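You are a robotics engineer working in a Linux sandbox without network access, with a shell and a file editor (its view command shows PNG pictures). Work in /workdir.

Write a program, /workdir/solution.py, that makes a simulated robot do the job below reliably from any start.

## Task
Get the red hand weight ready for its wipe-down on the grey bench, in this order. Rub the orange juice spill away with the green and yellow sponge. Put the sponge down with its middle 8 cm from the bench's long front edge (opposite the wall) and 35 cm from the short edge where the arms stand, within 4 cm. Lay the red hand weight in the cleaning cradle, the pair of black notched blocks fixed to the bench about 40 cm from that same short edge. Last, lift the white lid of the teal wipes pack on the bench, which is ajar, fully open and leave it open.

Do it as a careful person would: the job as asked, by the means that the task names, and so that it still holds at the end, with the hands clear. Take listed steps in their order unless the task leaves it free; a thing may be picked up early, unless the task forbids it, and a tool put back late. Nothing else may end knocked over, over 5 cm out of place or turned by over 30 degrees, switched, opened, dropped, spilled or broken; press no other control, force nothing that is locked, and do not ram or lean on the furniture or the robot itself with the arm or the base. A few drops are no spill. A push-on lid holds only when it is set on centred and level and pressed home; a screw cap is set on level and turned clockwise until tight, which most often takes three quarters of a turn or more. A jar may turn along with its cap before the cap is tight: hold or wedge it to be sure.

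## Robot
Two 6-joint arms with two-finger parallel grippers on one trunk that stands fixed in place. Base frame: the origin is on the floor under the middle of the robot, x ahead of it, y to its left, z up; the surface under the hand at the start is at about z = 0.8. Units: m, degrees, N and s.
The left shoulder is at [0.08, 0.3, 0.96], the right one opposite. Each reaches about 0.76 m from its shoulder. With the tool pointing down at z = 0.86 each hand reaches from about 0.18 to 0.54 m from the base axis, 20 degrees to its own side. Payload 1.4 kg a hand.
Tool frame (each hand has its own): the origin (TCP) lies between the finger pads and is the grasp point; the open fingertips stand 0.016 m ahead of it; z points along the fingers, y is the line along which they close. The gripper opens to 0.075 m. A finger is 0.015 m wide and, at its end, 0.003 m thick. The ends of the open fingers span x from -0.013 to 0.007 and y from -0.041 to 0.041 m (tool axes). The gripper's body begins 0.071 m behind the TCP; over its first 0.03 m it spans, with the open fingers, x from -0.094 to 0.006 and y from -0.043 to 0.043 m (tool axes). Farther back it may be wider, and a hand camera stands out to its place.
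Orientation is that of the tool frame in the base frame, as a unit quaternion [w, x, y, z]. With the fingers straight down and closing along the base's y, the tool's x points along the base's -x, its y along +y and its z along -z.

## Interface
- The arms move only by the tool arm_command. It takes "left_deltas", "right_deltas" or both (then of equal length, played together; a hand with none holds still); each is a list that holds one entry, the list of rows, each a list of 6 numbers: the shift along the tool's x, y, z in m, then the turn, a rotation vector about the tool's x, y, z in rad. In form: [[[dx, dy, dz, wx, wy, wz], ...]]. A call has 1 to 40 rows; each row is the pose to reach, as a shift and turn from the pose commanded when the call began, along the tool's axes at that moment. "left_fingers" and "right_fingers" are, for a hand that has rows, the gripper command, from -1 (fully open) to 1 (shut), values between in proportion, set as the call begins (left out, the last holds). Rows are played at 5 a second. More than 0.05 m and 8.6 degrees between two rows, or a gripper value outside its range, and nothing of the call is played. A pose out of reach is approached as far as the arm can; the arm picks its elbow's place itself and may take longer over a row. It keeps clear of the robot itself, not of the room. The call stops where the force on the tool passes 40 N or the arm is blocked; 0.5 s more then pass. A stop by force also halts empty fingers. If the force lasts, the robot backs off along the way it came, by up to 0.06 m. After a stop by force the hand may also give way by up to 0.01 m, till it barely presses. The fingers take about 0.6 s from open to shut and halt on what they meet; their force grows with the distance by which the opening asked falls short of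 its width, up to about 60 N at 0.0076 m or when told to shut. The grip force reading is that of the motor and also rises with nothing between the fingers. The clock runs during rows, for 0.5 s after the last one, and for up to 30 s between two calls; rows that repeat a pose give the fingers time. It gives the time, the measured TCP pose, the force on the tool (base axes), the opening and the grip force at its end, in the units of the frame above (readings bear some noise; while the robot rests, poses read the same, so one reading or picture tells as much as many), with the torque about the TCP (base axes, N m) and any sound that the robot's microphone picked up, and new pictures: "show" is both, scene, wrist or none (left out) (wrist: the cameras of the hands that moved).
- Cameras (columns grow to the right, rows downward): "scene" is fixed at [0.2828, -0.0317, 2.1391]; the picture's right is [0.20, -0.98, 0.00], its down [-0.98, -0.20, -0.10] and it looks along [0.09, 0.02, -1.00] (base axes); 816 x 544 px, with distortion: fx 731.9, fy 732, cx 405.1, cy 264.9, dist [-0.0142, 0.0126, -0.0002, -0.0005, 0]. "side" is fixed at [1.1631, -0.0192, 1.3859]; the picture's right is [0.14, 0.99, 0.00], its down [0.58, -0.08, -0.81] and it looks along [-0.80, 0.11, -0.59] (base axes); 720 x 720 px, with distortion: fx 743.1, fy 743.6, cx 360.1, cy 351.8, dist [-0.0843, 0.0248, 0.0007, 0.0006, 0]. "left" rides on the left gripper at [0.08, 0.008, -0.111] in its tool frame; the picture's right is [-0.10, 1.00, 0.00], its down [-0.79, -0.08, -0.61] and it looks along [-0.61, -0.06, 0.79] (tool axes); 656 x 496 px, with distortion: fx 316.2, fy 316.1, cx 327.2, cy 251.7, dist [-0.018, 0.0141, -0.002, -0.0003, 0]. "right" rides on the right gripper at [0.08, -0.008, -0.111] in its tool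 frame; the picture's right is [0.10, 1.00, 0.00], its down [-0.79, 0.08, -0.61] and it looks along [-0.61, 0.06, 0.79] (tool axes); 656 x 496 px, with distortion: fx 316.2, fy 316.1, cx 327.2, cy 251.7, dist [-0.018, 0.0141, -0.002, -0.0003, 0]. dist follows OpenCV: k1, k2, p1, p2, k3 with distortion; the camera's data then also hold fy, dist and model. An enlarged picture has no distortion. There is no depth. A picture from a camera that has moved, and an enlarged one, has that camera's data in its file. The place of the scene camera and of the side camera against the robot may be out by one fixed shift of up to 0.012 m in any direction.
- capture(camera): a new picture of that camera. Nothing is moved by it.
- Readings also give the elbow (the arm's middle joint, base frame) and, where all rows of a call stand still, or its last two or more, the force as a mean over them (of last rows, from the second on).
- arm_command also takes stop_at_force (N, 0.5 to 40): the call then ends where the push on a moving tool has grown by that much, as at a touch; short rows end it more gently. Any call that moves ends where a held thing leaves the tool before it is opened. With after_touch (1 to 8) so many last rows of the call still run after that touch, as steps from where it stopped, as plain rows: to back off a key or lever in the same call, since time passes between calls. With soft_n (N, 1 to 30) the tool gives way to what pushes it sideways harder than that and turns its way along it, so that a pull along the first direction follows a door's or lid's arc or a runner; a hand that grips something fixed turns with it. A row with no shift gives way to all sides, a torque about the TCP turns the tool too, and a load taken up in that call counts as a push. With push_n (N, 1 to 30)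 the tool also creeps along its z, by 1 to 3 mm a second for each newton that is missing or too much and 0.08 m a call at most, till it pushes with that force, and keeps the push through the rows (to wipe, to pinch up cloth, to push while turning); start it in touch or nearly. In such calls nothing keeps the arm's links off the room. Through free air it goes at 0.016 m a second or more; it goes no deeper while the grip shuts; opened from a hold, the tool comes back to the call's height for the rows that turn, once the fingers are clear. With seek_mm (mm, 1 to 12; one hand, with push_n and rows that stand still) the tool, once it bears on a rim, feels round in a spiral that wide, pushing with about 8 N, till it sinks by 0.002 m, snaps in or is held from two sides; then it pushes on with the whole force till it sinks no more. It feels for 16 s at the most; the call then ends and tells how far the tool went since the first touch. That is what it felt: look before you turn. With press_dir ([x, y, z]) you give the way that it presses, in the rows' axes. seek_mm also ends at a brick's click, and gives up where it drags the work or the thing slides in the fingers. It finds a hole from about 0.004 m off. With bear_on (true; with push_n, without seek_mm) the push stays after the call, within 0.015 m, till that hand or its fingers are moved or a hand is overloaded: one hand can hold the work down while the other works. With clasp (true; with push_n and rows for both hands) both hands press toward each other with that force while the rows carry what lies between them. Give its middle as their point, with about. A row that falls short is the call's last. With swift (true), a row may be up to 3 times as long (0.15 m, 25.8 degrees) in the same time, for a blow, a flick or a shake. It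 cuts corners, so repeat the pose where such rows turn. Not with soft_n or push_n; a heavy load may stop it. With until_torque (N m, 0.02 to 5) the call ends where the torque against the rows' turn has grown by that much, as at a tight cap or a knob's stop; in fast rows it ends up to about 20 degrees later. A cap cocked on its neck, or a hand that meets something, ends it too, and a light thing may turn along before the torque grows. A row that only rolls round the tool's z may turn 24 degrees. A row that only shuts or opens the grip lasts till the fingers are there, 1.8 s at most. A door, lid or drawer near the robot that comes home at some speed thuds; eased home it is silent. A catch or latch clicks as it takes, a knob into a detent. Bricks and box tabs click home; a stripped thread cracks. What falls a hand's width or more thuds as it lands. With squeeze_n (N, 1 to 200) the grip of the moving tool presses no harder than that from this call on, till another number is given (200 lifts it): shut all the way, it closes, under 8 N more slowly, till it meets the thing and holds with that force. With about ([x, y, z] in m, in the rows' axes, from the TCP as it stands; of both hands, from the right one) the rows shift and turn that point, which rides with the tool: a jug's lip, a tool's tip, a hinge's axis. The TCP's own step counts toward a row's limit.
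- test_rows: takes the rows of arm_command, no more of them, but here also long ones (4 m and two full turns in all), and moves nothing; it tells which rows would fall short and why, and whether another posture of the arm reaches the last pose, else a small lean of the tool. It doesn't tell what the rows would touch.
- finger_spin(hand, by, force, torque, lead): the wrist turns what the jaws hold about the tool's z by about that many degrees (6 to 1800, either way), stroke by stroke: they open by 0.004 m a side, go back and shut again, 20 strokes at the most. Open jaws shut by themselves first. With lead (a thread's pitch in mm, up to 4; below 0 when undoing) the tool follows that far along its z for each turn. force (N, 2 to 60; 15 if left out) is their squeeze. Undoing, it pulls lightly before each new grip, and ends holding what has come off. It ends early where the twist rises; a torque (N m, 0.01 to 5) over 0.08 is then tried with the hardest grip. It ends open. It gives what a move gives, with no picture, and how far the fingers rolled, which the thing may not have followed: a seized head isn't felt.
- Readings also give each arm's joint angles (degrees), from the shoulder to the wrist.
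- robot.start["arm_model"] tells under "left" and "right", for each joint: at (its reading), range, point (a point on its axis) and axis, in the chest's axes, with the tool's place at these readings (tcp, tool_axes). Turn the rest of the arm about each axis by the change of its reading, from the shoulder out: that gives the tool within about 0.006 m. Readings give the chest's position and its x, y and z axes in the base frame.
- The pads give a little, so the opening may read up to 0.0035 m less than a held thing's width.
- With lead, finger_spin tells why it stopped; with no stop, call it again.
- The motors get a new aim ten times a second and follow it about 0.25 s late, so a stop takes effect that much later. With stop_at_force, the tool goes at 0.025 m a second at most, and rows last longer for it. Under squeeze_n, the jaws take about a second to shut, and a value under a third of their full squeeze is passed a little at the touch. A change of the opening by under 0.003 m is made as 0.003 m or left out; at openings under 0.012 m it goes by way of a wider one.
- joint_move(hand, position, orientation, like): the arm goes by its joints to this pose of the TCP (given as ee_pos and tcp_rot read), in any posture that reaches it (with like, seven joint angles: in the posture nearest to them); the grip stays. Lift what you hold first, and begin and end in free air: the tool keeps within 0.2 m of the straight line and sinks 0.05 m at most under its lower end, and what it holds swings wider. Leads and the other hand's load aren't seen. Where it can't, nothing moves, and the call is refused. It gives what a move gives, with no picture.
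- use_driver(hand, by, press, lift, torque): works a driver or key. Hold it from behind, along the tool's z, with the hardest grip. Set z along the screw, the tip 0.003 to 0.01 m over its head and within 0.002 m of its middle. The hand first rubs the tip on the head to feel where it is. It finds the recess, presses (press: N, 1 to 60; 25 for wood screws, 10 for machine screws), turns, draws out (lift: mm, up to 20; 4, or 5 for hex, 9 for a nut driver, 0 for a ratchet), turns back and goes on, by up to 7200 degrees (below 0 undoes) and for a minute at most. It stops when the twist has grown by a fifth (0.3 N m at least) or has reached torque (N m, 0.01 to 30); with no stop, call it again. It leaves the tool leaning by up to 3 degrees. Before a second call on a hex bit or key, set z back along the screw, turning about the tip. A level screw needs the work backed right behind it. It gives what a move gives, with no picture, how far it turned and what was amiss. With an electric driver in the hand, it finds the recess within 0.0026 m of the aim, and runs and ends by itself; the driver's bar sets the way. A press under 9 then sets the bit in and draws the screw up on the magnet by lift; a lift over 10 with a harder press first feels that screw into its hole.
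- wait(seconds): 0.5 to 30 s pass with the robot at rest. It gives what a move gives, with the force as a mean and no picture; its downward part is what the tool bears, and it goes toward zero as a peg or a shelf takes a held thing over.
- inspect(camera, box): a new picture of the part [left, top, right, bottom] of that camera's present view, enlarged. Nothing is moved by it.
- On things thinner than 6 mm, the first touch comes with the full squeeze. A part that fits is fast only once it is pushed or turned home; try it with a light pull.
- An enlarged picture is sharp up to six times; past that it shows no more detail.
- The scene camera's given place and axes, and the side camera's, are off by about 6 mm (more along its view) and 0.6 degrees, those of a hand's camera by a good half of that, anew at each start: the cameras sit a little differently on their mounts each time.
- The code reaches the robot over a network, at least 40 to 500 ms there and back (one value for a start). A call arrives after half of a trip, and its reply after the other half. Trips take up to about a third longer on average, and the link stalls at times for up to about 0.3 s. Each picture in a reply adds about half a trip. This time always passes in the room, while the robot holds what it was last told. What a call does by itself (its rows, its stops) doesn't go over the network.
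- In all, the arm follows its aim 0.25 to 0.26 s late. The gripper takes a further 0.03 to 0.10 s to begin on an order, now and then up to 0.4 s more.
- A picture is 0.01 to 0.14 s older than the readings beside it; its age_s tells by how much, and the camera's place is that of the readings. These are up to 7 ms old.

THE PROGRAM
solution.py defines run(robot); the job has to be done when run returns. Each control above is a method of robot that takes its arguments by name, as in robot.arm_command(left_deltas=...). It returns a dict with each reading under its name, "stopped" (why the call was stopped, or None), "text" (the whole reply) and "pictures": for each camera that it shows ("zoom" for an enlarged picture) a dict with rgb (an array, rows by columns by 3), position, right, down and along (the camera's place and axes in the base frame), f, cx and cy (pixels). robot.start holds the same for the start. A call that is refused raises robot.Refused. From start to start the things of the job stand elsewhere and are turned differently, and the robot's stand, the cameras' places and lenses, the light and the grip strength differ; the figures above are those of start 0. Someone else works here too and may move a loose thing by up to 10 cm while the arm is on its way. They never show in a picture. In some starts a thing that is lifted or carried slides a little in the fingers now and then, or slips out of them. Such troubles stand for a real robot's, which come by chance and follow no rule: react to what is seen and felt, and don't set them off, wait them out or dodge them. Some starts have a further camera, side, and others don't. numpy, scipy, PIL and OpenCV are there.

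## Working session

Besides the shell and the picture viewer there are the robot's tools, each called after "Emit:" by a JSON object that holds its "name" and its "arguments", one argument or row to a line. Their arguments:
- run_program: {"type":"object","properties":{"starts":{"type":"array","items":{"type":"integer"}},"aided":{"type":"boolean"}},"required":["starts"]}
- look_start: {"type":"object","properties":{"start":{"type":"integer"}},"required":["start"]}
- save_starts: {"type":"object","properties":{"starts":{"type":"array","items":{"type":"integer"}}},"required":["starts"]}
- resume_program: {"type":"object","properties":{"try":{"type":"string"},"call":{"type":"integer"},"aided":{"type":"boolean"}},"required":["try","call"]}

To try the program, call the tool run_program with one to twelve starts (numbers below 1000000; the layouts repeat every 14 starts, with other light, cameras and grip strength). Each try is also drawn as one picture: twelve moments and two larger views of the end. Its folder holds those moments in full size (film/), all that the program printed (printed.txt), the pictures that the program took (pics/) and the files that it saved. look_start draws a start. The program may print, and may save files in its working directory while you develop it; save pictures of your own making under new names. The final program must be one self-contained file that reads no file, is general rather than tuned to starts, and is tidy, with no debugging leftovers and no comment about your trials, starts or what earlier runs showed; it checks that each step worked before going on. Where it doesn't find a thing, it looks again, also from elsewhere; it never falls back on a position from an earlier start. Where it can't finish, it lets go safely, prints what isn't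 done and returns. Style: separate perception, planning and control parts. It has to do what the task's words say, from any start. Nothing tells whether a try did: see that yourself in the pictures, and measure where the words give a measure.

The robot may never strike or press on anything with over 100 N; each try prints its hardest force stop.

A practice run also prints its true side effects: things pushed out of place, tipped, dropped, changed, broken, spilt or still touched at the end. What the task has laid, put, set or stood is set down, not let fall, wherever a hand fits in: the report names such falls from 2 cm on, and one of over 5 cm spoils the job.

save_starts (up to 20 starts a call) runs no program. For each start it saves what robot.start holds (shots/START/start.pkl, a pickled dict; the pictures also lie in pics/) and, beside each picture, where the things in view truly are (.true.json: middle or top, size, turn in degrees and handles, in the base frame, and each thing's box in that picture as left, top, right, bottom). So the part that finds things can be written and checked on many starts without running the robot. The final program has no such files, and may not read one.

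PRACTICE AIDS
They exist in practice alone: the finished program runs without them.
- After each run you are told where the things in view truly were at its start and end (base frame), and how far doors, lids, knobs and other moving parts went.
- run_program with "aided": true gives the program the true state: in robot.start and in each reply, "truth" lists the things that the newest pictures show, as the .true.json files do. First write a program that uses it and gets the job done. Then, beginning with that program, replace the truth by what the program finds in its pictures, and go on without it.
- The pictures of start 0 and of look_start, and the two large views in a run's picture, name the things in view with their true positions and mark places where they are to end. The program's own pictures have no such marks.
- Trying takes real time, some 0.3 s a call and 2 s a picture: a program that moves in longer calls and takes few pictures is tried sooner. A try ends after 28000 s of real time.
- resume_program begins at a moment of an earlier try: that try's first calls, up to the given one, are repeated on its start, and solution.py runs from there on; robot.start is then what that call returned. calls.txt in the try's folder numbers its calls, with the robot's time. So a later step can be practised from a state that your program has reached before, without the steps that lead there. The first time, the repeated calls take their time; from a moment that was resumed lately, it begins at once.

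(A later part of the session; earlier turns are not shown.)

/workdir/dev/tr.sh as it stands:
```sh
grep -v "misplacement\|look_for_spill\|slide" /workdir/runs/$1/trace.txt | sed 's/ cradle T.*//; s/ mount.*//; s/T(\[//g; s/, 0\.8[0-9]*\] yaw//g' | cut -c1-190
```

Emit:
{"name": "run_program", "arguments": {
  "starts": [56,70,71,73,74,75,76,78,79,80,81,82]
}}

```text
start 56: the program ran to its end; ended at 171 s after 75 calls; force stops 0; side effects: none; picture: runs/032_start56/film.png
truly, at the start (base frame, m): sponge middle [0.564, 0.278, 0.816]; hand weight middle [0.441, 0.162, 0.826], turned -100.0 degrees; right cleaning cradle top [0.68, -0.06, 0.804], turned 90.0 degrees; bench wipes pack lid middle [0.437, -0.045, 0.873], turned to 30.0 degrees (shut 0.0, open 150.0); dial middle [0.48, -0.33, 0.848], turned to 0.0 degrees (shut 0.0, open 355.0); kitchen timer middle [0.48, -0.33, 0.817], turned -180.0 degrees; paper cup middle [0.36, -0.33, 0.856], turned 90.0 degrees; kitchen scale tare button middle [0.745, -0.214, 0.819], slid to -0.0 (shut 0.0, open 0.002); wipes pack middle [0.43, -0.045, 0.823], turned 180.0 degrees; kitchen scale middle [0.8, -0.3, 0.809], turned 180.0 degrees; right bench drawer middle [0.577, 0.17, 0.66], slid to 0.0 (shut 0.0, open 0.36)
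truly, at the end (base frame, m): sponge middle [0.638, 0.244, 0.816]; cleaning bench top top [0.98, -0.04, 0.8], turned 90.0 degrees; hand weight middle [0.68, -0.056, 0.832], turned 0.0 degrees; right cleaning cradle top [0.68, -0.06, 0.804], turned 90.0 degrees; bench wipes pack lid middle [0.503, -0.045, 0.865], turned to 150.0 degrees (shut 0.0, open 150.0); paper cup middle [0.36, -0.33, 0.856], turned 90.0 degrees; dial middle [0.48, -0.33, 0.848], turned to 0.0 degrees (shut 0.0, open 355.0); kitchen timer middle [0.48, -0.33, 0.817], turned -180.0 degrees; wet wipe middle [0.431, -0.045, 0.834], its own corners [[0.449, 0.035, 0.833], [0.413, 0.035, 0.834], [0.413, -0.125, 0.834], [0.449, -0.125, 0.833]], 39% lying open; wipes pack middle [0.431, -0.045, 0.823], turned 180.0 degrees
truly, parts that move: bench wipes pack lid turns from 0 (shut) to 150 (open) degrees: 30 at the start, 30 to 150 on the way, 150 at the end; dial turns from 0 (shut) to 355 (open) degrees: 0 at the start, 0 to 0 on the way, 0 at the end; kitchen scale tare button slides from 0 (shut) to 2 (open) mm: -0 at the start, -0 to -0 on the way, -0 at the end; right bench drawer slides from 0 (shut) to 360 (open) mm: 0 at the start, 0 to 0 on the way, 0 at the end
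All done.
calls 75 real 469

start 70: the program ran to its end; ended at 214 s after 94 calls; force stops 0; side effects: none; picture: runs/032_start70/film.png
truly, at the start (base frame, m): sponge middle [0.564, 0.278, 0.816]; cleaning bench top top [0.98, -0.04, 0.8], turned 90.0 degrees; hand weight middle [0.441, 0.162, 0.826], turned -100.0 degrees; right cleaning cradle top [0.68, -0.06, 0.804], turned 90.0 degrees; bench wipes pack lid middle [0.437, -0.045, 0.873], turned to 30.0 degrees (shut 0.0, open 150.0); dial middle [0.48, -0.33, 0.848], turned to 0.0 degrees (shut 0.0, open 355.0); kitchen timer middle [0.48, -0.33, 0.817], turned -180.0 degrees; paper cup middle [0.36, -0.33, 0.856], turned 90.0 degrees; kitchen scale tare button middle [0.745, -0.214, 0.819], slid to -0.0 (shut 0.0, open 0.002); wipes pack middle [0.43, -0.045, 0.823], turned 180.0 degrees; kitchen scale middle [0.8, -0.3, 0.809], turned 180.0 degrees; right bench drawer middle [0.577, 0.17, 0.66], slid to 0.0 (shut 0.0, open 0.36)
truly, at the end (base frame, m): sponge middle [0.629, 0.25, 0.816]; cleaning bench top top [0.98, -0.04, 0.8], turned 90.0 degrees; hand weight middle [0.68, -0.061, 0.832], turned 0.0 degrees; right cleaning cradle top [0.68, -0.06, 0.804], turned 90.0 degrees; bench wipes pack lid middle [0.505, -0.044, 0.865], turned to 150.0 degrees (shut 0.0, open 150.0); paper cup middle [0.36, -0.33, 0.856], turned 90.0 degrees; dial middle [0.48, -0.33, 0.848], turned to 0.0 degrees (shut 0.0, open 355.0); kitchen timer middle [0.48, -0.33, 0.817], turned -180.0 degrees; wet wipe middle [0.433, -0.045, 0.834], its own corners [[0.45, 0.035, 0.833], [0.414, 0.034, 0.834], [0.415, -0.126, 0.834], [0.451, -0.125, 0.833]], 40% lying open; wipes pack middle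 [0.433, -0.045, 0.823], turned -179.0 degrees
truly, parts that move: bench wipes pack lid turns from 0 (shut) to 150 (open) degrees: 30 at the start, 30 to 150 on the way, 150 at the end; dial turns from 0 (shut) to 355 (open) degrees: 0 at the start, 0 to 0 on the way, 0 at the end; kitchen scale tare button slides from 0 (shut) to 2 (open) mm: -0 at the start, -0 to -0 on the way, -0 at the end; right bench drawer slides from 0 (shut) to 360 (open) mm: 0 at the start, 0 to 0 on the way, 0 at the end
Setback: stopped in row 10 (right hand): the held thing left the tool; the comm
All done.
calls 94 real 544

start 71: the program ran to its end; ended at 161 s after 76 calls; force stops 0; side effects: none; picture: runs/032_start71/film.png
truly, at the start (base frame, m): sponge middle [0.555, 0.287, 0.816]; cleaning bench top top [0.98, -0.04, 0.8], turned 90.0 degrees; hand weight middle [0.352, 0.177, 0.826], turned 151.0 degrees; right cleaning cradle top [0.68, -0.06, 0.804], turned 90.0 degrees; bench wipes pack lid middle [0.437, -0.045, 0.873], turned to 30.0 degrees (shut 0.0, open 150.0); dial middle [0.48, -0.33, 0.848], turned to 0.9 degrees (shut 0.0, open 355.0); kitchen timer middle [0.48, -0.33, 0.817], turned -180.0 degrees; paper cup middle [0.36, -0.33, 0.856], turned 90.0 degrees; wet wipe middle [0.43, -0.045, 0.834], its own corners [[0.448, 0.035, 0.833], [0.412, 0.035, 0.834], [0.412, -0.125, 0.834], [0.448, -0.125, 0.833]], 39% lying open; wipes pack middle [0.43, -0.045, 0.823], turned 180.0 degrees; kitchen scale tare button middle [0.745, -0.214, 0.819], slid to -0.0 (shut 0.0, open 0.002); kitchen scale middle [0.8, -0.3, 0.809], turned 180.0 degrees
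truly, at the end (base frame, m): sponge middle [0.627, 0.261, 0.816]; cleaning bench top top [0.98, -0.04, 0.8], turned 90.0 degrees; hand weight middle [0.676, -0.051, 0.833], turned 180.0 degrees; right cleaning cradle top [0.68, -0.06, 0.804], turned 90.0 degrees; bench wipes pack lid middle [0.505, -0.045, 0.865], turned to 150.0 degrees (shut 0.0, open 150.0); paper cup middle [0.36, -0.33, 0.856], turned 90.0 degrees; dial middle [0.48, -0.33, 0.848], turned to 0.9 degrees (shut 0.0, open 355.0); kitchen timer middle [0.48, -0.33, 0.817], turned -180.0 degrees; wet wipe middle [0.432, -0.045, 0.834], its own corners [[0.451, 0.035, 0.833], [0.415, 0.035, 0.834], [0.413, -0.125, 0.834], [0.449, -0.125, 0.833]], 40% lying open; wipes pack middle [0.432, -0.045, 0.823], turned 179.0 degrees
truly, parts that move: bench wipes pack lid turns from 0 (shut) to 150 (open) degrees: 30 at the start, 30 to 150 on the way, 150 at the end; dial turns from 0 (shut) to 355 (open) degrees: 0.9 at the start, 0.9 to 0.9 on the way, 0.9 at the end; kitchen scale tare button slides from 0 (shut) to 2 (open) mm: -0 at the start, -0 to -0 on the way, -0 at the end; right bench drawer slides from 0 (shut) to 360 (open) mm: 0 at the start, 0 to 0 on the way, 0 at the end; middle bench drawer slides from 0 (shut) to 360 (open) mm: 0 at the start, 0 to 0 on the way, 0 at the end
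All done.
calls 76 real 443

start 73: the program ran to its end; ended at 180 s after 88 calls; force stops 0; side effects: none; picture: runs/032_start73/film.png
truly, at the start (base frame, m): sponge middle [0.618, 0.23, 0.816]; hand weight middle [0.376, 0.136, 0.826], turned -28.0 degrees; right cleaning cradle top [0.68, -0.11, 0.804], turned 90.0 degrees; bench wipes pack lid middle [0.437, -0.095, 0.873], turned to 30.0 degrees (shut 0.0, open 150.0); dial middle [0.48, -0.38, 0.848], turned to 0.0 degrees (shut 0.0, open 355.0); kitchen timer middle [0.48, -0.38, 0.817], turned -180.0 degrees; paper cup middle [0.36, -0.38, 0.856], turned 90.0 degrees; wipes pack middle [0.43, -0.095, 0.823], turned 180.0 degrees; kitchen scale tare button middle [0.745, -0.264, 0.819], slid to -0.0 (shut 0.0, open 0.002); kitchen scale middle [0.8, -0.35, 0.809], turned 180.0 degrees; right bench drawer middle [0.577, 0.12, 0.66], slid to 0.0 (shut 0.0, open 0.36)
truly, at the end (base frame, m): sponge middle [0.632, 0.218, 0.816]; cleaning bench top top [0.98, -0.09, 0.8], turned 90.0 degrees; hand weight middle [0.679, -0.114, 0.832], turned -1.0 degrees; right cleaning cradle top [0.68, -0.11, 0.804], turned 90.0 degrees; bench wipes pack lid middle [0.505, -0.095, 0.865], turned to 150.0 degrees (shut 0.0, open 150.0); paper cup middle [0.36, -0.38, 0.856], turned 90.0 degrees; dial middle [0.48, -0.38, 0.848], turned to 0.0 degrees (shut 0.0, open 355.0); kitchen timer middle [0.48, -0.38, 0.817], turned -180.0 degrees; wet wipe middle [0.433, -0.095, 0.834], its own corners [[0.451, -0.015, 0.833], [0.415, -0.015, 0.834], [0.415, -0.175, 0.834], [0.451, -0.175, 0.833]], 42% lying open; wipes pack middle [0.433, -0.095, 0.823], turned -180.0 degrees
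truly, parts that move: bench wipes pack lid turns from 0 (shut) to 150 (open) degrees: 30 at the start, 30 to 150 on the way, 150 at the end; dial turns from 0 (shut) to 355 (open) degrees: 0 at the start, 0 to 0 on the way, 0 at the end; kitchen scale tare button slides from 0 (shut) to 2 (open) mm: -0 at the start, -0 to -0 on the way, -0 at the end; right bench drawer slides from 0 (shut) to 360 (open) mm: 0 at the start, 0 to 0 on the way, 0 at the end
Setback: stopped in row 8 (right hand): the held thing left the tool; the comma
All done.
calls 88 real 478

start 74: the program ran to its end; ended at 197 s after 95 calls; force stops 0; side effects: none; picture: runs/032_start74/film.png
truly, at the start (base frame, m): sponge middle [0.647, 0.221, 0.816]; hand weight middle [0.416, 0.17, 0.826], turned -59.0 degrees; right cleaning cradle top [0.68, -0.11, 0.804], turned 90.0 degrees; bench wipes pack lid middle [0.437, -0.095, 0.873], turned to 30.0 degrees (shut 0.0, open 150.0); dial middle [0.48, -0.38, 0.848], turned to 0.0 degrees (shut 0.0, open 355.0); kitchen timer middle [0.48, -0.38, 0.817], turned -180.0 degrees; paper cup middle [0.36, -0.38, 0.856], turned 90.0 degrees; wet wipe middle [0.43, -0.095, 0.834], its own corners [[0.448, -0.015, 0.833], [0.412, -0.015, 0.834], [0.412, -0.175, 0.834], [0.448, -0.175, 0.833]], 39% lying open; wipes pack middle [0.43, -0.095, 0.823], turned 180.0 degrees; kitchen scale tare button middle [0.745, -0.264, 0.819], slid to -0.0 (shut 0.0, open 0.002); kitchen scale middle [0.8, -0.35, 0.809], turned 180.0 degrees; right bench drawer middle [0.577, 0.12, 0.66], slid to 0.0 (shut 0.0, open 0.36)
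truly, at the end (base frame, m): sponge middle [0.625, 0.203, 0.816]; hand weight middle [0.682, -0.108, 0.833], turned 178.0 degrees; right cleaning cradle top [0.68, -0.11, 0.804], turned 90.0 degrees; bench wipes pack lid middle [0.506, -0.095, 0.865], turned to 150.0 degrees (shut 0.0, open 150.0); paper cup middle [0.36, -0.38, 0.856], turned 90.0 degrees; dial middle [0.48, -0.38, 0.848], turned to 0.0 degrees (shut 0.0, open 355.0); kitchen timer middle [0.48, -0.38, 0.817], turned -180.0 degrees; wet wipe middle [0.433, -0.095, 0.834], its own corners [[0.451, -0.015, 0.833], [0.415, -0.015, 0.834], [0.415, -0.175, 0.834], [0.451, -0.175, 0.833]], 39% lying open; wipes pack middle [0.433, -0.095, 0.823], turned -180.0 degrees
truly, parts that move: bench wipes pack lid turns from 0 (shut) to 150 (open) degrees: 30 at the start, 30 to 150 on the way, 150 at the end; dial turns from 0 (shut) to 355 (open) degrees: 0 at the start, 0 to 0 on the way, 0 at the end; kitchen scale tare button slides from 0 (shut) to 2 (open) mm: -0 at the start, -0 to -0 on the way, -0 at the end; right bench drawer slides from 0 (shut) to 360 (open) mm: 0 at the start, 0 to 0 on the way, 0 at the end
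Setback: stopped in row 29 (left hand): the held thing left the tool; the comma
All done.
calls 95 real 546

start 75: the program ran to its end; ended at 287 s after 128 calls; force stops 0; side effects: none; picture: runs/032_start75/film.png
truly, at the start (base frame, m): sponge middle [0.603, 0.294, 0.816]; hand weight middle [0.416, 0.213, 0.826], turned -108.0 degrees; right cleaning cradle top [0.73, -0.06, 0.804], turned 90.0 degrees; bench wipes pack lid middle [0.487, -0.045, 0.873], turned to 30.0 degrees (shut 0.0, open 150.0); paper cup middle [0.41, -0.33, 0.856], turned 90.0 degrees; dial middle [0.53, -0.33, 0.848], turned to 0.0 degrees (shut 0.0, open 355.0); kitchen timer middle [0.53, -0.33, 0.817], turned -180.0 degrees; wet wipe middle [0.48, -0.045, 0.834], its own corners [[0.498, 0.035, 0.833], [0.462, 0.035, 0.834], [0.462, -0.125, 0.834], [0.498, -0.125, 0.833]], 39% lying open; wipes pack middle [0.48, -0.045, 0.823], turned 180.0 degrees; right bench drawer middle [0.627, 0.17, 0.66], slid to 0.0 (shut 0.0, open 0.36)
truly, at the end (base frame, m): sponge middle [0.684, 0.258, 0.816]; cleaning bench top top [1.03, -0.04, 0.8], turned 90.0 degrees; hand weight middle [0.731, -0.065, 0.833], turned -2.0 degrees; right cleaning cradle top [0.73, -0.06, 0.804], turned 90.0 degrees; bench wipes pack lid middle [0.555, -0.045, 0.865], turned to 150.0 degrees (shut 0.0, open 150.0); paper cup middle [0.41, -0.33, 0.856], turned 90.0 degrees; dial middle [0.53, -0.33, 0.848], turned to 0.0 degrees (shut 0.0, open 355.0); kitchen timer middle [0.53, -0.33, 0.817], turned -180.0 degrees; wet wipe middle [0.483, -0.045, 0.834], its own corners [[0.501, 0.035, 0.833], [0.465, 0.035, 0.834], [0.466, -0.125, 0.834], [0.502, -0.125, 0.833]], 40%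 lying open; wipes pack middle [0.483, -0.045, 0.823], turned -180.0 degrees
truly, parts that move: bench wipes pack lid turns from 0 (shut) to 150 (open) degrees: 30 at the start, 30 to 150 on the way, 150 at the end; dial turns from 0 (shut) to 355 (open) degrees: 0 at the start, 0 to 0 on the way, 0 at the end; right bench drawer slides from 0 (shut) to 360 (open) mm: 0 at the start, 0 to 0 on the way, 0 at the end; middle bench drawer slides from 0 (shut) to 360 (open) mm: 0 at the start, 0 to 0 on the way, 0 at the end; kitchen scale tare button slides from 0 (shut) to 2 (open) mm: -0 at the start, -0 to -0 on the way, -0 at the end
Setback: the weight has been moved
Setback: stopped in row 7 (left hand): the held thing left the tool; the comman
All done.
calls 128 real 671

start 76: the program ran to its end; ended at 245 s after 112 calls; force stops 0; side effects: none; picture: runs/032_start76/film.png
truly, at the start (base frame, m): sponge middle [0.673, 0.244, 0.816]; hand weight middle [0.431, 0.118, 0.826], turned 36.0 degrees; right cleaning cradle top [0.73, -0.11, 0.804], turned 90.0 degrees; bench wipes pack lid middle [0.487, -0.095, 0.873], turned to 30.0 degrees (shut 0.0, open 150.0); paper cup middle [0.41, -0.38, 0.856], turned 90.0 degrees; dial middle [0.53, -0.38, 0.848], turned to 0.0 degrees (shut 0.0, open 355.0); kitchen timer middle [0.53, -0.38, 0.817], turned -180.0 degrees; wet wipe middle [0.48, -0.095, 0.834], its own corners [[0.498, -0.015, 0.833], [0.462, -0.015, 0.834], [0.462, -0.175, 0.834], [0.498, -0.175, 0.833]], 39% lying open; wipes pack middle [0.48, -0.095, 0.823], turned 180.0 degrees; right bench drawer middle [0.627, 0.12, 0.66], slid to 0.0 (shut 0.0, open 0.36)
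truly, at the end (base frame, m): sponge middle [0.691, 0.218, 0.816]; hand weight middle [0.728, -0.102, 0.832], turned 180.0 degrees; right cleaning cradle top [0.73, -0.11, 0.804], turned 90.0 degrees; bench wipes pack lid middle [0.555, -0.095, 0.865], turned to 150.0 degrees (shut 0.0, open 150.0); paper cup middle [0.41, -0.38, 0.856], turned 90.0 degrees; dial middle [0.53, -0.38, 0.848], turned to 0.0 degrees (shut 0.0, open 355.0); kitchen timer middle [0.53, -0.38, 0.817], turned -180.0 degrees; wet wipe middle [0.482, -0.095, 0.834], its own corners [[0.501, -0.015, 0.833], [0.465, -0.015, 0.834], [0.463, -0.175, 0.834], [0.499, -0.175, 0.833]], 40% lying open; wipes pack middle [0.482, -0.095, 0.823], turned 179.0 degrees
truly, parts that move: bench wipes pack lid turns from 0 (shut) to 150 (open) degrees: 30 at the start, 30 to 150 on the way, 150 at the end; dial turns from 0 (shut) to 355 (open) degrees: 0 at the start, 0 to 0 on the way, 0 at the end; right bench drawer slides from 0 (shut) to 360 (open) mm: 0 at the start, 0 to 0 on the way, 0 at the end; middle bench drawer slides from 0 (shut) to 360 (open) mm: 0 at the start, 0 to 0 on the way, 0 at the end; kitchen scale tare button slides from 0 (shut) to 2 (open) mm: -0 at the start, -0 to -0 on the way, -0 at the end
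All done.
calls 112 real 639

start 78: the program ran to its end; ended at 183 s after 82 calls; force stops 0; side effects: none; picture: runs/032_start78/film.png
truly, at the start (base frame, m): sponge middle [0.567, 0.156, 0.816]; hand weight middle [0.384, 0.102, 0.826], turned 23.0 degrees; right cleaning cradle top [0.73, -0.16, 0.804], turned 90.0 degrees; bench wipes pack lid middle [0.487, -0.145, 0.873], turned to 30.0 degrees (shut 0.0, open 150.0); paper cup middle [0.41, -0.43, 0.856], turned 90.0 degrees; wet wipe middle [0.48, -0.145, 0.834], its own corners [[0.498, -0.065, 0.833], [0.462, -0.065, 0.834], [0.462, -0.225, 0.834], [0.498, -0.225, 0.833]], 39% lying open; dial middle [0.53, -0.43, 0.848], turned to 0.0 degrees (shut 0.0, open 355.0); wipes pack middle [0.48, -0.145, 0.823], turned 180.0 degrees; kitchen timer middle [0.53, -0.43, 0.817], turned -180.0 degrees; right bench drawer middle [0.627, 0.07, 0.66], slid to 0.0 (shut 0.0, open 0.36); kitchen scale tare button middle [0.795, -0.314, 0.819], slid to -0.0 (shut 0.0, open 0.002)
truly, at the end (base frame, m): sponge middle [0.681, 0.162, 0.816]; hand weight middle [0.73, -0.157, 0.832], turned 180.0 degrees; right cleaning cradle top [0.73, -0.16, 0.804], turned 90.0 degrees; bench wipes pack lid middle [0.555, -0.145, 0.865], turned to 150.0 degrees (shut 0.0, open 150.0); paper cup middle [0.41, -0.43, 0.856], turned 90.0 degrees; wet wipe middle [0.483, -0.145, 0.834], its own corners [[0.501, -0.065, 0.833], [0.465, -0.065, 0.834], [0.465, -0.225, 0.834], [0.501, -0.225, 0.833]], 42% lying open; wipes pack middle [0.483, -0.145, 0.823], turned -180.0 degrees; dial middle [0.53, -0.43, 0.848], turned to 0.0 degrees (shut 0.0, open 355.0); kitchen timer middle [0.53, -0.43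, 0.817], turned -180.0 degrees
truly, parts that move: bench wipes pack lid turns from 0 (shut) to 150 (open) degrees: 30 at the start, 30 to 150 on the way, 150 at the end; dial turns from 0 (shut) to 355 (open) degrees: 0 at the start, 0 to 0 on the way, 0 at the end; right bench drawer slides from 0 (shut) to 360 (open) mm: 0 at the start, 0 to 0 on the way, 0 at the end; kitchen scale tare button slides from 0 (shut) to 2 (open) mm: -0 at the start, -0 to -0 on the way, -0 at the end
All done.
calls 82 real 498

start 79: the program ran to its end; ended at 165 s after 67 calls; force stops 0; side effects: none; picture: runs/032_start79/film.png
truly, at the start (base frame, m): sponge middle [0.386, 0.164, 0.816]; cleaning bench top top [0.98, -0.14, 0.8], turned 90.0 degrees; hand weight middle [0.42, 0.05, 0.826], turned 90.0 degrees; right cleaning cradle top [0.68, -0.16, 0.804], turned 90.0 degrees; bench wipes pack lid middle [0.437, -0.145, 0.873], turned to 30.0 degrees (shut 0.0, open 150.0); paper cup middle [0.36, -0.43, 0.856], turned 90.0 degrees; dial middle [0.48, -0.43, 0.848], turned to 0.0 degrees (shut 0.0, open 355.0); wet wipe middle [0.43, -0.145, 0.834], its own corners [[0.448, -0.065, 0.833], [0.412, -0.065, 0.834], [0.412, -0.225, 0.834], [0.448, -0.225, 0.833]], 39% lying open; wipes pack middle [0.43, -0.145, 0.823], turned 180.0 degrees; kitchen timer middle [0.48, -0.43, 0.817], turned -180.0 degrees; kitchen scale tare button middle [0.745, -0.314, 0.819], slid to -0.0 (shut 0.0, open 0.002); right bench drawer middle [0.577, 0.07, 0.66], slid to 0.0 (shut 0.0, open 0.36); kitchen scale middle [0.8, -0.4, 0.809], turned 180.0 degrees
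truly, at the end (base frame, m): sponge middle [0.637, 0.15, 0.816]; cleaning bench top top [0.98, -0.14, 0.8], turned 90.0 degrees; hand weight middle [0.68, -0.164, 0.832], turned 180.0 degrees; right cleaning cradle top [0.68, -0.16, 0.804], turned 90.0 degrees; bench wipes pack lid middle [0.504, -0.145, 0.865], turned to 150.0 degrees (shut 0.0, open 150.0); paper cup middle [0.36, -0.43, 0.856], turned 90.0 degrees; wet wipe middle [0.432, -0.145, 0.834], its own corners [[0.45, -0.065, 0.833], [0.414, -0.065, 0.834], [0.414, -0.225, 0.834], [0.449, -0.225, 0.833]], 39% lying open; dial middle [0.48, -0.43, 0.848], turned to 0.0 degrees (shut 0.0, open 355.0); wipes pack middle [0.432, -0.145, 0.823], turned 180.0 degrees; kitchen timer middle [0.48, -0.43, 0.817], turned -180.0 degrees
truly, parts that move: bench wipes pack lid turns from 0 (shut) to 150 (open) degrees: 30 at the start, 30 to 150 on the way, 150 at the end; dial turns from 0 (shut) to 355 (open) degrees: 0 at the start, 0 to 0 on the way, 0 at the end; kitchen scale tare button slides from 0 (shut) to 2 (open) mm: -0 at the start, -0 to -0 on the way, -0 at the end; right bench drawer slides from 0 (shut) to 360 (open) mm: 0 at the start, 0 to 0 on the way, 0 at the end
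All done.
calls 67 real 451

start 80: the program ran to its end; ended at 229 s after 102 calls; force stops 0; side effects: none; picture: runs/032_start80/film.png
truly, at the start (base frame, m): sponge middle [0.68, 0.262, 0.816]; hand weight middle [0.476, 0.274, 0.826], turned 13.0 degrees; right cleaning cradle top [0.73, -0.06, 0.804], turned 90.0 degrees; bench wipes pack lid middle [0.487, -0.045, 0.873], turned to 30.0 degrees (shut 0.0, open 150.0); paper cup middle [0.41, -0.33, 0.856], turned 90.0 degrees; dial middle [0.53, -0.33, 0.848], turned to 0.0 degrees (shut 0.0, open 355.0); kitchen timer middle [0.53, -0.33, 0.817], turned -180.0 degrees; wet wipe middle [0.48, -0.045, 0.834], its own corners [[0.498, 0.035, 0.833], [0.462, 0.035, 0.834], [0.462, -0.125, 0.834], [0.498, -0.125, 0.833]], 39% lying open; wipes pack middle [0.48, -0.045, 0.823], turned 180.0 degrees; right bench drawer middle [0.627, 0.17, 0.66], slid to 0.0 (shut 0.0, open 0.36)
truly, at the end (base frame, m): sponge middle [0.68, 0.262, 0.816]; hand weight middle [0.729, -0.058, 0.833], turned -1.0 degrees; right cleaning cradle top [0.73, -0.06, 0.804], turned 90.0 degrees; bench wipes pack lid middle [0.556, -0.045, 0.865], turned to 150.0 degrees (shut 0.0, open 150.0); paper cup middle [0.41, -0.33, 0.856], turned 90.0 degrees; dial middle [0.53, -0.33, 0.848], turned to 0.0 degrees (shut 0.0, open 355.0); kitchen timer middle [0.53, -0.33, 0.817], turned -180.0 degrees; wet wipe middle [0.483, -0.045, 0.834], its own corners [[0.501, 0.035, 0.833], [0.465, 0.035, 0.834], [0.465, -0.125, 0.834], [0.501, -0.125, 0.833]], 39% lying open; wipes pack middle [0.483, -0.045, 0.823], turned -180.0 degrees
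truly, parts that move: bench wipes pack lid turns from 0 (shut) to 150 (open) degrees: 30 at the start, 30 to 150 on the way, 150 at the end; dial turns from 0 (shut) to 355 (open) degrees: 0 at the start, 0 to 0 on the way, 0 at the end; right bench drawer slides from 0 (shut) to 360 (open) mm: 0 at the start, 0 to 0 on the way, 0 at the end; kitchen scale tare button slides from 0 (shut) to 2 (open) mm: -0 at the start, -0 to -0 on the way, -0 at the end; middle bench drawer slides from 0 (shut) to 360 (open) mm: 0 at the start, 0 to 0 on the way, 0 at the end
All done.
calls 102 real 554

start 81: the program ran to its end; ended at 114 s after 51 calls; force stops 0; side effects: none; picture: runs/032_start81/film.png
truly, at the start (base frame, m): sponge middle [0.52, 0.125, 0.816]; hand weight middle [0.442, 0.274, 0.826], turned -168.0 degrees; right cleaning cradle top [0.73, -0.06, 0.804], turned 90.0 degrees; bench wipes pack lid middle [0.487, -0.045, 0.873], turned to 30.0 degrees (shut 0.0, open 150.0); paper cup middle [0.41, -0.33, 0.856], turned 90.0 degrees; dial middle [0.53, -0.33, 0.848], turned to 0.0 degrees (shut 0.0, open 355.0); kitchen timer middle [0.53, -0.33, 0.817], turned -180.0 degrees; wet wipe middle [0.48, -0.045, 0.834], its own corners [[0.498, 0.035, 0.833], [0.462, 0.035, 0.834], [0.462, -0.125, 0.834], [0.498, -0.125, 0.833]], 39% lying open; wipes pack middle [0.48, -0.045, 0.823], turned 180.0 degrees; right bench drawer middle [0.627, 0.17, 0.66], slid to 0.0 (shut 0.0, open 0.36)
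truly, at the end (base frame, m): sponge middle [0.683, 0.265, 0.816]; hand weight middle [0.463, 0.355, 0.754], turned 156.0 degrees; right cleaning cradle top [0.73, -0.06, 0.804], turned 90.0 degrees; bench wipes pack lid middle [0.487, -0.045, 0.873], turned to 30.0 degrees (shut 0.0, open 150.0); paper cup middle [0.41, -0.33, 0.856], turned 90.0 degrees; dial middle [0.53, -0.33, 0.848], turned to 0.0 degrees (shut 0.0, open 355.0); kitchen timer middle [0.53, -0.33, 0.817], turned -180.0 degrees; wet wipe middle [0.48, -0.045, 0.834], its own corners [[0.498, 0.035, 0.833], [0.462, 0.035, 0.834], [0.462, -0.125, 0.834], [0.498, -0.125, 0.833]], 39% lying open; wipes pack middle [0.48, -0.045, 0.823], turned 180.0 degrees
truly, parts that move: bench wipes pack lid turns from 0 (shut) to 150 (open) degrees: 30 at the start, 30 to 30 on the way, 30 at the end; dial turns from 0 (shut) to 355 (open) degrees: 0 at the start, 0 to 0 on the way, 0 at the end; right bench drawer slides from 0 (shut) to 360 (open) mm: 0 at the start, 0 to 0 on the way, 0 at the end
Setback: not found: weight
Setback: not found: weight
Setback: not found: weight
Not done: rub the spill away; put the sponge down at its place; lay th
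calls 51 real 343

start 82: the program ran to its end; ended at 280 s after 113 calls; force stops 0; side effects: none; picture: runs/032_start82/film.png
truly, at the start (base frame, m): sponge middle [0.416, 0.246, 0.816]; hand weight middle [0.406, 0.086, 0.826], turned -78.0 degrees; right cleaning cradle top [0.73, -0.11, 0.804], turned 90.0 degrees; bench wipes pack lid middle [0.487, -0.095, 0.873], turned to 30.0 degrees (shut 0.0, open 150.0); paper cup middle [0.41, -0.38, 0.856], turned 90.0 degrees; dial middle [0.53, -0.38, 0.848], turned to 0.0 degrees (shut 0.0, open 355.0); kitchen timer middle [0.53, -0.38, 0.817], turned -180.0 degrees; wet wipe middle [0.48, -0.095, 0.834], its own corners [[0.498, -0.015, 0.833], [0.462, -0.015, 0.834], [0.462, -0.175, 0.834], [0.498, -0.175, 0.833]], 39% lying open; wipes pack middle [0.48, -0.095, 0.823], turned 180.0 degrees; right bench drawer middle [0.627, 0.12, 0.66], slid to 0.0 (shut 0.0, open 0.36)
truly, at the end (base frame, m): sponge middle [0.683, 0.206, 0.816]; cleaning bench top top [1.03, -0.09, 0.8], turned 90.0 degrees; hand weight middle [0.73, -0.117, 0.832], turned 0.0 degrees; right cleaning cradle top [0.73, -0.11, 0.804], turned 90.0 degrees; bench wipes pack lid middle [0.556, -0.095, 0.865], turned to 149.9 degrees (shut 0.0, open 150.0); paper cup middle [0.41, -0.38, 0.856], turned 90.0 degrees; dial middle [0.53, -0.38, 0.848], turned to 0.0 degrees (shut 0.0, open 355.0); kitchen timer middle [0.53, -0.38, 0.817], turned -180.0 degrees; wet wipe middle [0.483, -0.095, 0.834], its own corners [[0.501, -0.015, 0.833], [0.465, -0.016, 0.834], [0.466, -0.176, 0.834], [0.502, -0.175, 0.833]], 39% lying open; wipes pack middle [0.483, -0.095, 0.823], turned -180.0 degrees
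truly, parts that move: bench wipes pack lid turns from 0 (shut) to 150 (open) degrees: 30 at the start, 30 to 150 on the way, 149.9 at the end; dial turns from 0 (shut) to 355 (open) degrees: 0 at the start, 0 to 0 on the way, 0 at the end; right bench drawer slides from 0 (shut) to 360 (open) mm: 0 at the start, 0 to 0 on the way, 0 at the end; kitchen scale tare button slides from 0 (shut) to 2 (open) mm: -0 at the start, -0 to -0 on the way, -0 at the end
Setback: the weight has been moved
All done.
calls 113 real 846
```

```bash
cd /workdir; ls runs | tail -15; sh dev/tr.sh 032_start81 | head -150
```

```text
031_start67
031_start68
031_start72
032_start56
032_start70
032_start71
032_start73
032_start74
032_start75
032_start76
032_start78
032_start79
032_start80
032_start81
032_start82
   [3] survey sponge 0.533, 0.122 175) weight 0.454, 0.271 102) pack 0.493, -0.05 90)
[3|6s] use_sponge
   [7] sight err [ 14.2 -12.3   3.9] [-2.1 -7.   0.2]
   [10] sight err [ 15.1 -12.9   6. ] [-2.3 -7.   0.2]
   [10] approach Plan(0.26 t0.0 l0.0) q [-24.  31. 109.   3. -11.  -5.] tilt 45
   [13] sight err [ 14.9 -12.4   8.2] [-2.4 -6.9  0.2]
   [16] grasp p [0.518 0.123 0.827] F [-3.2, 1.3, 1.9] w 0.0391 g 5.4 off [ 4.5 -1.3  1.7] [-0.3 -0.8 -0.1]
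[16|34s] wipe left 4
   [17] check_landed p [0.667 0.226 0.823] F [1.0, 0.2, 5.7] w 0.0391 g 6.1 off [2.4 0.8 0.4] [-0.  -0.9 -0.2] q [-5. 57. 64. 21.  6.  9.]
   [23] check_landed p [0.675 0.253 0.827] F [-1.0, 0.5, 5.2] w 0.039 g 4.9 off [ 2.5 -1.   4.4] [-0.3 -0.9 -0.3] q [-4. 57. 62. 22. -0.  2.]
Setback: not found: weight
Setback: not found: weight
Setback: not found: weight
Not done: rub the spill away; put the sponge down at its place; lay the weight in the cradle; open the lid
calls 51 real 343
```

```bash
cd /workdir; cat src/f_job.py
```

```text
# ---------------------------------------------------------------- control: the job

class Job:
    """Looks, does the first step that is still open, and looks again, until all is done."""

    PARKS = {"left": tool_pose([0.3, 0.5, 1.0], 40, 20), "right": tool_pose([0.3, -0.3, 1.02], 0, 20)}
    LOOKOUTS = {"left": tool_pose([0.3, 0.24, 1.08], -25, 0), "right": tool_pose([0.3, -0.16, 1.08], 25, 0)}
    MOST_TRIES, MOST_STAGINGS = 9, 5

    def __init__(self, robot):
        self.link = Link(robot)
        self.left, self.right = Arm(self.link, "left"), Arm(self.link, "right")
        self.cameras = [camera for camera in ("scene", "side") if camera in robot.start["pictures"]]
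        self.scene, self.overview, self.stain, self.fallen = None, None, None, None
        self.wipes, self.stagings, self.lid_lifted = 0, 0, False
        self.steps = [("rub the spill away", self.use_sponge), ("put the sponge down at its place", self.use_sponge),
                      ("lay the weight in the cradle", self.cradle_weight), ("open the lid", self.open_lid)]
        self.to_do = self.steps

    # Looking

    def views(self):
        """Views of the whole bench, each from another place."""
        yield self.overview
        for camera in self.cameras[1:]:
            yield self.link.view(camera)
        for arm in (self.left, self.right):
            arm.go_high(self.LOOKOUTS[arm.side])
            view = arm.view()
            arm.go_high(self.PARKS[arm.side])
            yield view

    def close_view(self, point, radius):
        return self.link.close_view(self.cameras[0], point, radius)

    def survey(self):
        """Finds the things anew, with the arms out of the way."""
        self.overview, things = self.link.view(self.cameras[0]), {}
        for view in self.views():
            if self.scene is None:
                cradle = find_cradle(view)
                bench = None if cradle is None else find_bench(view, cradle)
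                if bench is None:
                    continue
                self.scene = Scene(bench, cradle, {}, NO_POINTS)
            for shape in LOOSE:
                T = None if shape in things else find(view, shape, self.scene.space())
                if T is not None:
                    things[shape] = T
            if len(things) == len(LOOSE):
                self.scene.things = {**things, PACK: facing_arms(things[PACK]), WEIGHT: borne_by(self.scene.cradle, things[WEIGHT])}
                return
        raise Setback("not found: " + ", ".join(shape.name for shape in LOOSE if shape not in things))

    def look_for_spill(self):
        """Looks over the whole bench until the juice is found; once it has been wiped, closely at what is left."""
        scene = self.scene
        covered = [part for shape, T in scene.things.items() for part in shape.at(T)]
        covered.append(np.vstack([apply(lid_pose(scene.things[PACK], angle), LID) for angle in (0, scene.lid)]))
        covered += [apply(arm.pose, np.vstack([hand_points(arm.width), arm.load_points()]))
                    for arm in (self.left, self.right) if arm.held]
        if self.stain is None:
            for view in self.views():
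                scene.spill = find_spill(view, scene.in_work_area, covered)
                if len(scene.spill):
                    self.stain = scene.spill
                    return
            raise Setback("not found: spill")
        if self.wipes:
            view = self.close_view(self.stain.mean(axis=0), 0.13)
            scene.spill = find_spill(view, lambda point: near_patch(self.stain, point, 0.025), covered)
            if self.wipes > 4 and len(scene.spill) and np.ptp(scene.spill, axis=0).max() < 0.012:
                scene.spill = NO_POINTS

    def take_stock(self):
        """Gets the hands out of the way, looks at everything, and keeps the steps that are not done.

        What has merely fallen into its place doesn't count as set down there."""
        for arm in (self.left, self.right):
            self.let_go(arm)
        self.survey()
        self.look_for_spill()
        scene = self.scene
        if self.lid_lifted:
            scene.lid = measure_lid(self.close_view(apply(scene.things[PACK], HINGE), 0.11), scene.things[PACK])
        done = [not len(scene.spill), scene.sponge_is_placed() and self.fallen is not SPONGE,
                scene.weight_is_seated() and self.fallen is not WEIGHT, scene.lid > LID_OPEN - 5]
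        self.to_do = [step for step, is_done in zip(self.steps, done) if not is_done]

    def sight(self, arm, shape):
        """Makes sure that nothing has been moved, and then finds the hand's true place against a thing."""
        view = self.link.view(self.cameras[0])
        for other, T in self.scene.things.items():
            if has_moved(self.overview, view, other, T):
                raise Setback(f"the {other.name} has been moved")
        return arm.sight(shape, self.scene.things[shape])

    # Moving

    def approach(self, arm, shape, plan, make_plan):
        """Brings the open hand to just short of a plan's first pose, looking and planning again on the way."""
        for _ in range(3):
            if plan.ease < LEAST_EASE:
                raise Setback(f"the {shape.name} can't be reached")
            arm.set_fingers(max(plan.opening, AROUND_HANDLE))
            arm.travel(far_view(plan.poses[0]), self.scene)
            self.sight(arm, shape)
            plan = make_plan()
            if plan.ease > LEAST_EASE and abs(arm.model.reach(far_view(plan.poses[0]))[0] - arm.posture).max() < 30:
                break
        else:
            raise Setback(f"the {shape.name} can't be reached")
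        for _ in range(3):
            arm.settle(near_view(plan.poses[0]))
            if self.sight(arm, shape) < 0.006:
                break
        if abs(arm.width - plan.opening) > 0.005:
            arm.set_fingers(plan.opening)
        return plan

    def straddle_sponge(self, arm, plan):
        """The open fingers barely clear the sponge, so they are centred just over it, and drawn back if one lands on it."""
        for _ in range(3):
            arm.settle(plan.entry, 0.008)
            self.sight(arm, SPONGE)
            arm.settle(plan.entry, 0.008, within=0.0015)
            arm.follow(plan.poses[:1], 0.006)
            if arm.sees_unmoved(SPONGE, self.scene.things[SPONGE]):
                return

    def grasp(self, arm, shape, plan):
        if shape is SPONGE:
            self.straddle_sponge(arm, plan)
        else:
            arm.settle(plan.entry, 0.008)
        arm.settle(plan.poses[0], 0.008)
        arm.set_fingers(ON_SPONGE if shape is SPONGE else SHUT)
        if not arm.grips or shape is WEIGHT and arm.width > 0.035:
            arm.set_fingers(plan.opening)
            arm.follow([near_view(plan.poses[0])])
            raise Setback(f"the {shape.name} is not well in the fingers")
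        arm.held, arm.hold, arm.taken_at = shape, plan.hold, plan.poses[0]
        self.scene = self.scene.without(shape)

    def set_down(self, arm, place, press):
        arm.carry(place, self.scene, press)
        arm.check_landed(place)

    def bring_weight(self, arm, make_plan):
        """Takes the weight to where the plan wants it, still holding it there; gives the tool's pose."""
        plan = self.approach(arm, WEIGHT, make_plan(), make_plan)
        self.grasp(arm, WEIGHT, plan)
        self.set_down(arm, plan.poses[1], press=1)
        return plan.poses[1]

    def stage_weight(self, ease, keep_off=NO_POINTS):
        """Lays the weight clear of the points keep_off, or else within better reach, if that beats going on at this ease."""
        for arm in (self.left, self.right) if self.stagings < self.MOST_STAGINGS else ():
            plan = plan_staging(arm.model, self.right.model, self.scene, keep_off)
            if plan.ease > max(ease + GAIN, LEAST_EASE) and (len(keep_off) or plan.then.ease >= ease + GAIN):
                self.stagings += 1
                self.bring_weight(arm, lambda: plan_weight_move(arm.model, self.scene, arm.posture, plan.poses[0]))
                arm.release()
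                return True
        return False

    def let_go(self, arm):
        """Sets what the hand still holds back where it came from, or else straight down, and gets the arm out of the way."""
        if arm.held:
            if arm.grips and not self.attempt(lambda: self.set_down(arm, arm.taken_at, press=1)) and arm.grips:
                below = above(arm.pose, BENCH_Z + arm.held.rest - (arm.pose @ arm.hold)[2, 3])
                self.attempt(lambda: arm.drive(*arm.landing(arm.pose, below, 1)))
            if not arm.grips:
                self.fallen = arm.held
            arm.release()
        arm.go_high(self.PARKS[arm.side])

    # The steps

    def use_sponge(self):
        """Wipes up what is left of the juice and puts the sponge at its goal, or first makes that possible."""
        arm, bare = self.left, self.scene.without(WEIGHT)

        def make_plan(scene=self.scene):
            return plan_sponge(arm.model, scene, arm.posture)

        plan = make_plan()
        freer = make_plan(bare) if plan.ease < GOOD_EASE else plan
        if freer.ease > max(plan.ease, 0) + GAIN and self.stage_weight(plan.ease, sponge_sweep(arm.model, bare, freer)):
            return
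        plan = self.approach(arm, SPONGE, plan, make_plan)
        if plan.hold is None:
            self.push_sponge(arm, plan.poses)
            return
        self.grasp(arm, SPONGE, plan)
        place = plan_sponge_put(arm.model, self.scene, arm.hold, self.scene.sponge_goal()).poses[0]
        for press in (4, 6, 8):
            if len(self.scene.spill):
                self.wipe(arm, press)
            arm.carry(place, self.scene)
            arm.check_grip()
            self.look_for_spill()
            if not len(self.scene.spill):
                break
        arm.drive(*arm.landing(arm.pose, place, 1.5))
        arm.check_landed(place)
        arm.release()

    @staticmethod
    def push_sponge(arm, poses):
        arm.set_fingers(SHUT)
        arm.follow([above(poses[0], 0.025)])
        arm.settle(poses[0])
        arm.follow(poses[1:], pace=0.006)
        arm.follow([above(backed(arm.pose, 0.02), 0.04)])

    def wipe(self, arm, press):
        poses = plan_wipe(arm.model, self.scene, arm.hold).poses
        self.set_down(arm, poses[0], press)
        self.wipes += 1
        for start, end in zip(poses[::2], poses[1::2]):
            arm.slide([start, end, start], press)
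            arm.check_grip()

    def cradle_weight(self):
        """Lays the weight in the cradle, and before letting go mends how far along it lies."""
        arm, seat = self.right, self.scene.cradle @ SEAT

        def make_plan():
            return plan_weight_grasp(arm.model, self.scene, arm.posture)

        ease = make_plan().ease
        if ease < GOOD_EASE and self.stage_weight(ease):
            return
        place = self.bring_weight(arm, make_plan)
        free_end = -seat[:3, 0] * np.sign(seat[:3, 0] @ place[:3, 0])
        for _ in range(2):
            hand = apply(arm.pose, hand_points(arm.width))
            overhang = measure_overhang(self.close_view(seat[:3, 3], 0.13), seat, free_end, hand)
            if overhang is None or not 0.009 < abs(overhang) < 0.04:
                break
            place = shifted(place, -overhang * free_end)
            self.set_down(arm, place, press=1)
        arm.release()

    def open_lid(self):
        """Swings the lid over, and presses it on until the fingers meet its stop."""
        arm = max((self.right, self.left), key=lambda arm: plan_lid(arm.model, self.scene).ease)
        plan = plan_lid(arm.model, self.scene)
        if plan.ease < 0:
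            raise Setback("the lid can't be reached")
        view, entry, *arc = plan.poses
        arm.set_fingers(SHUT)
        arm.travel(view, self.scene)
        for _ in range(3):
            if self.sight(arm, PACK) < 0.008:
                break
            arm.settle(view)
        arm.settle(entry)
        arm.settle(arc[0], 0.008)
        self.lid_lifted = True
        arm.follow(arc[1:], pace=0.006)
        for sunk in np.arange(0.008, 0.036, 0.007):
            arm.follow([above(arc[-1], -sunk)], pace=0.005)
            if arm.pose[2, 3] > arc[-1][2, 3] - sunk + 0.008:
                break
        arm.follow([above(backed(arm.pose, 0.03), 0.035)])

    # The whole

    def attempt(self, action):
        try:
            action()
        except (Setback, self.link.robot.Refused) as setback:
            print("Setback:", setback)
            return False
        return True

    def run(self):
        tries = collections.Counter()
        while any(self.attempt(self.take_stock) for _ in range(3)) and self.to_do:
            name, step = self.to_do[0]
            tries[name] += 1
            if tries[name] > self.MOST_TRIES:
                break
            self.fallen = None
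            self.attempt(step)
        print("Not done: " + "; ".join(name for name, _ in self.to_do) if self.to_do else "All done.")


def run(robot):
    Job(robot).run()
```

```bash
cd /workdir; ls runs/032_start81 runs/032_start81/pics runs/032_start81/film; cat runs/032_start81/calls.txt | cut -c1-220; cat runs/032_start81/printed.txt | cut -c1-200
```

```text
runs/032_start81:
calls.txt
film
film.png
log.pkl
pics
printed.txt
solution.py
trace.txt

runs/032_start81/film:
00_0s.png
01_6s.png
02_18s.png
03_23s.png
04_35s.png
05_48s.png
06_55s.png
07_68s.png
08_77s.png
09_89s.png
10_101s.png
11_114s.png

runs/032_start81/pics:
000_left.json
000_left.png
000_right.json
000_right.png
000_scene.json
000_scene.png
000_side.json
000_side.png
004_scene.json
004_scene.png
008_scene.json
008_scene.png
009_left.json
009_left.png
012_scene.json
012_scene.png
013_left.json
013_left.png
015_scene.json
015_scene.png
016_left.json
016_left.png
018_left.json
018_left.png
030_zoom.json
030_zoom.png
038_scene.json
038_scene.png
039_side.json
039_side.png
041_left.json
041_left.png
045_right.json
045_right.png
047_scene.json
047_scene.png
048_side.json
048_side.png
050_left.json
050_left.png
054_right.json
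054_right.png
056_scene.json
056_scene.png
057_side.json
057_side.png
059_left.json
059_left.png
063_right.json
063_right.png
1 3.9 s arm_command
2 6.0 s arm_command
3 6.1 s capture
4 13.9 s arm_command
5 18.0 s arm_command
6 18.1 s capture
7 19.5 s capture
8 23.3 s arm_command
9 23.4 s capture
10 24.6 s capture
11 27.1 s arm_command
12 27.2 s capture
13 28.4 s capture
14 31.5 s arm_command
15 31.6 s capture
16 34.5 s arm_command
17 42.0 s arm_command
18 48.2 s arm_command
19 54.9 s arm_command
20 62.0 s arm_command
21 65.3 s arm_command
22 65.4 s inspect
23 67.7 s arm_command
24 68.5 s arm_command
25 70.2 s arm_command
26 72.2 s arm_command
27 77.1 s arm_command
28 77.2 s capture
29 77.9 s capture
30 80.9 s arm_command
31 81.0 s capture
32 84.5 s arm_command
33 86.5 s arm_command
34 86.6 s capture
35 89.0 s arm_command
36 89.2 s capture
37 90.0 s capture
38 93.1 s arm_command
39 93.2 s capture
40 96.5 s arm_command
41 98.5 s arm_command
42 98.7 s capture
43 101.2 s arm_command
44 101.4 s capture
45 102.1 s capture
46 104.9 s arm_command
47 105.0 s capture
48 108.5 s arm_command
49 110.6 s arm_command
50 110.7 s capture
51 113.6 s arm_command
Setback: not found: weight
Setback: not found: weight
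Setback: not found: weight
Not done: rub the spill away; put the sponge down at its place; lay th
calls 51 real 343
```

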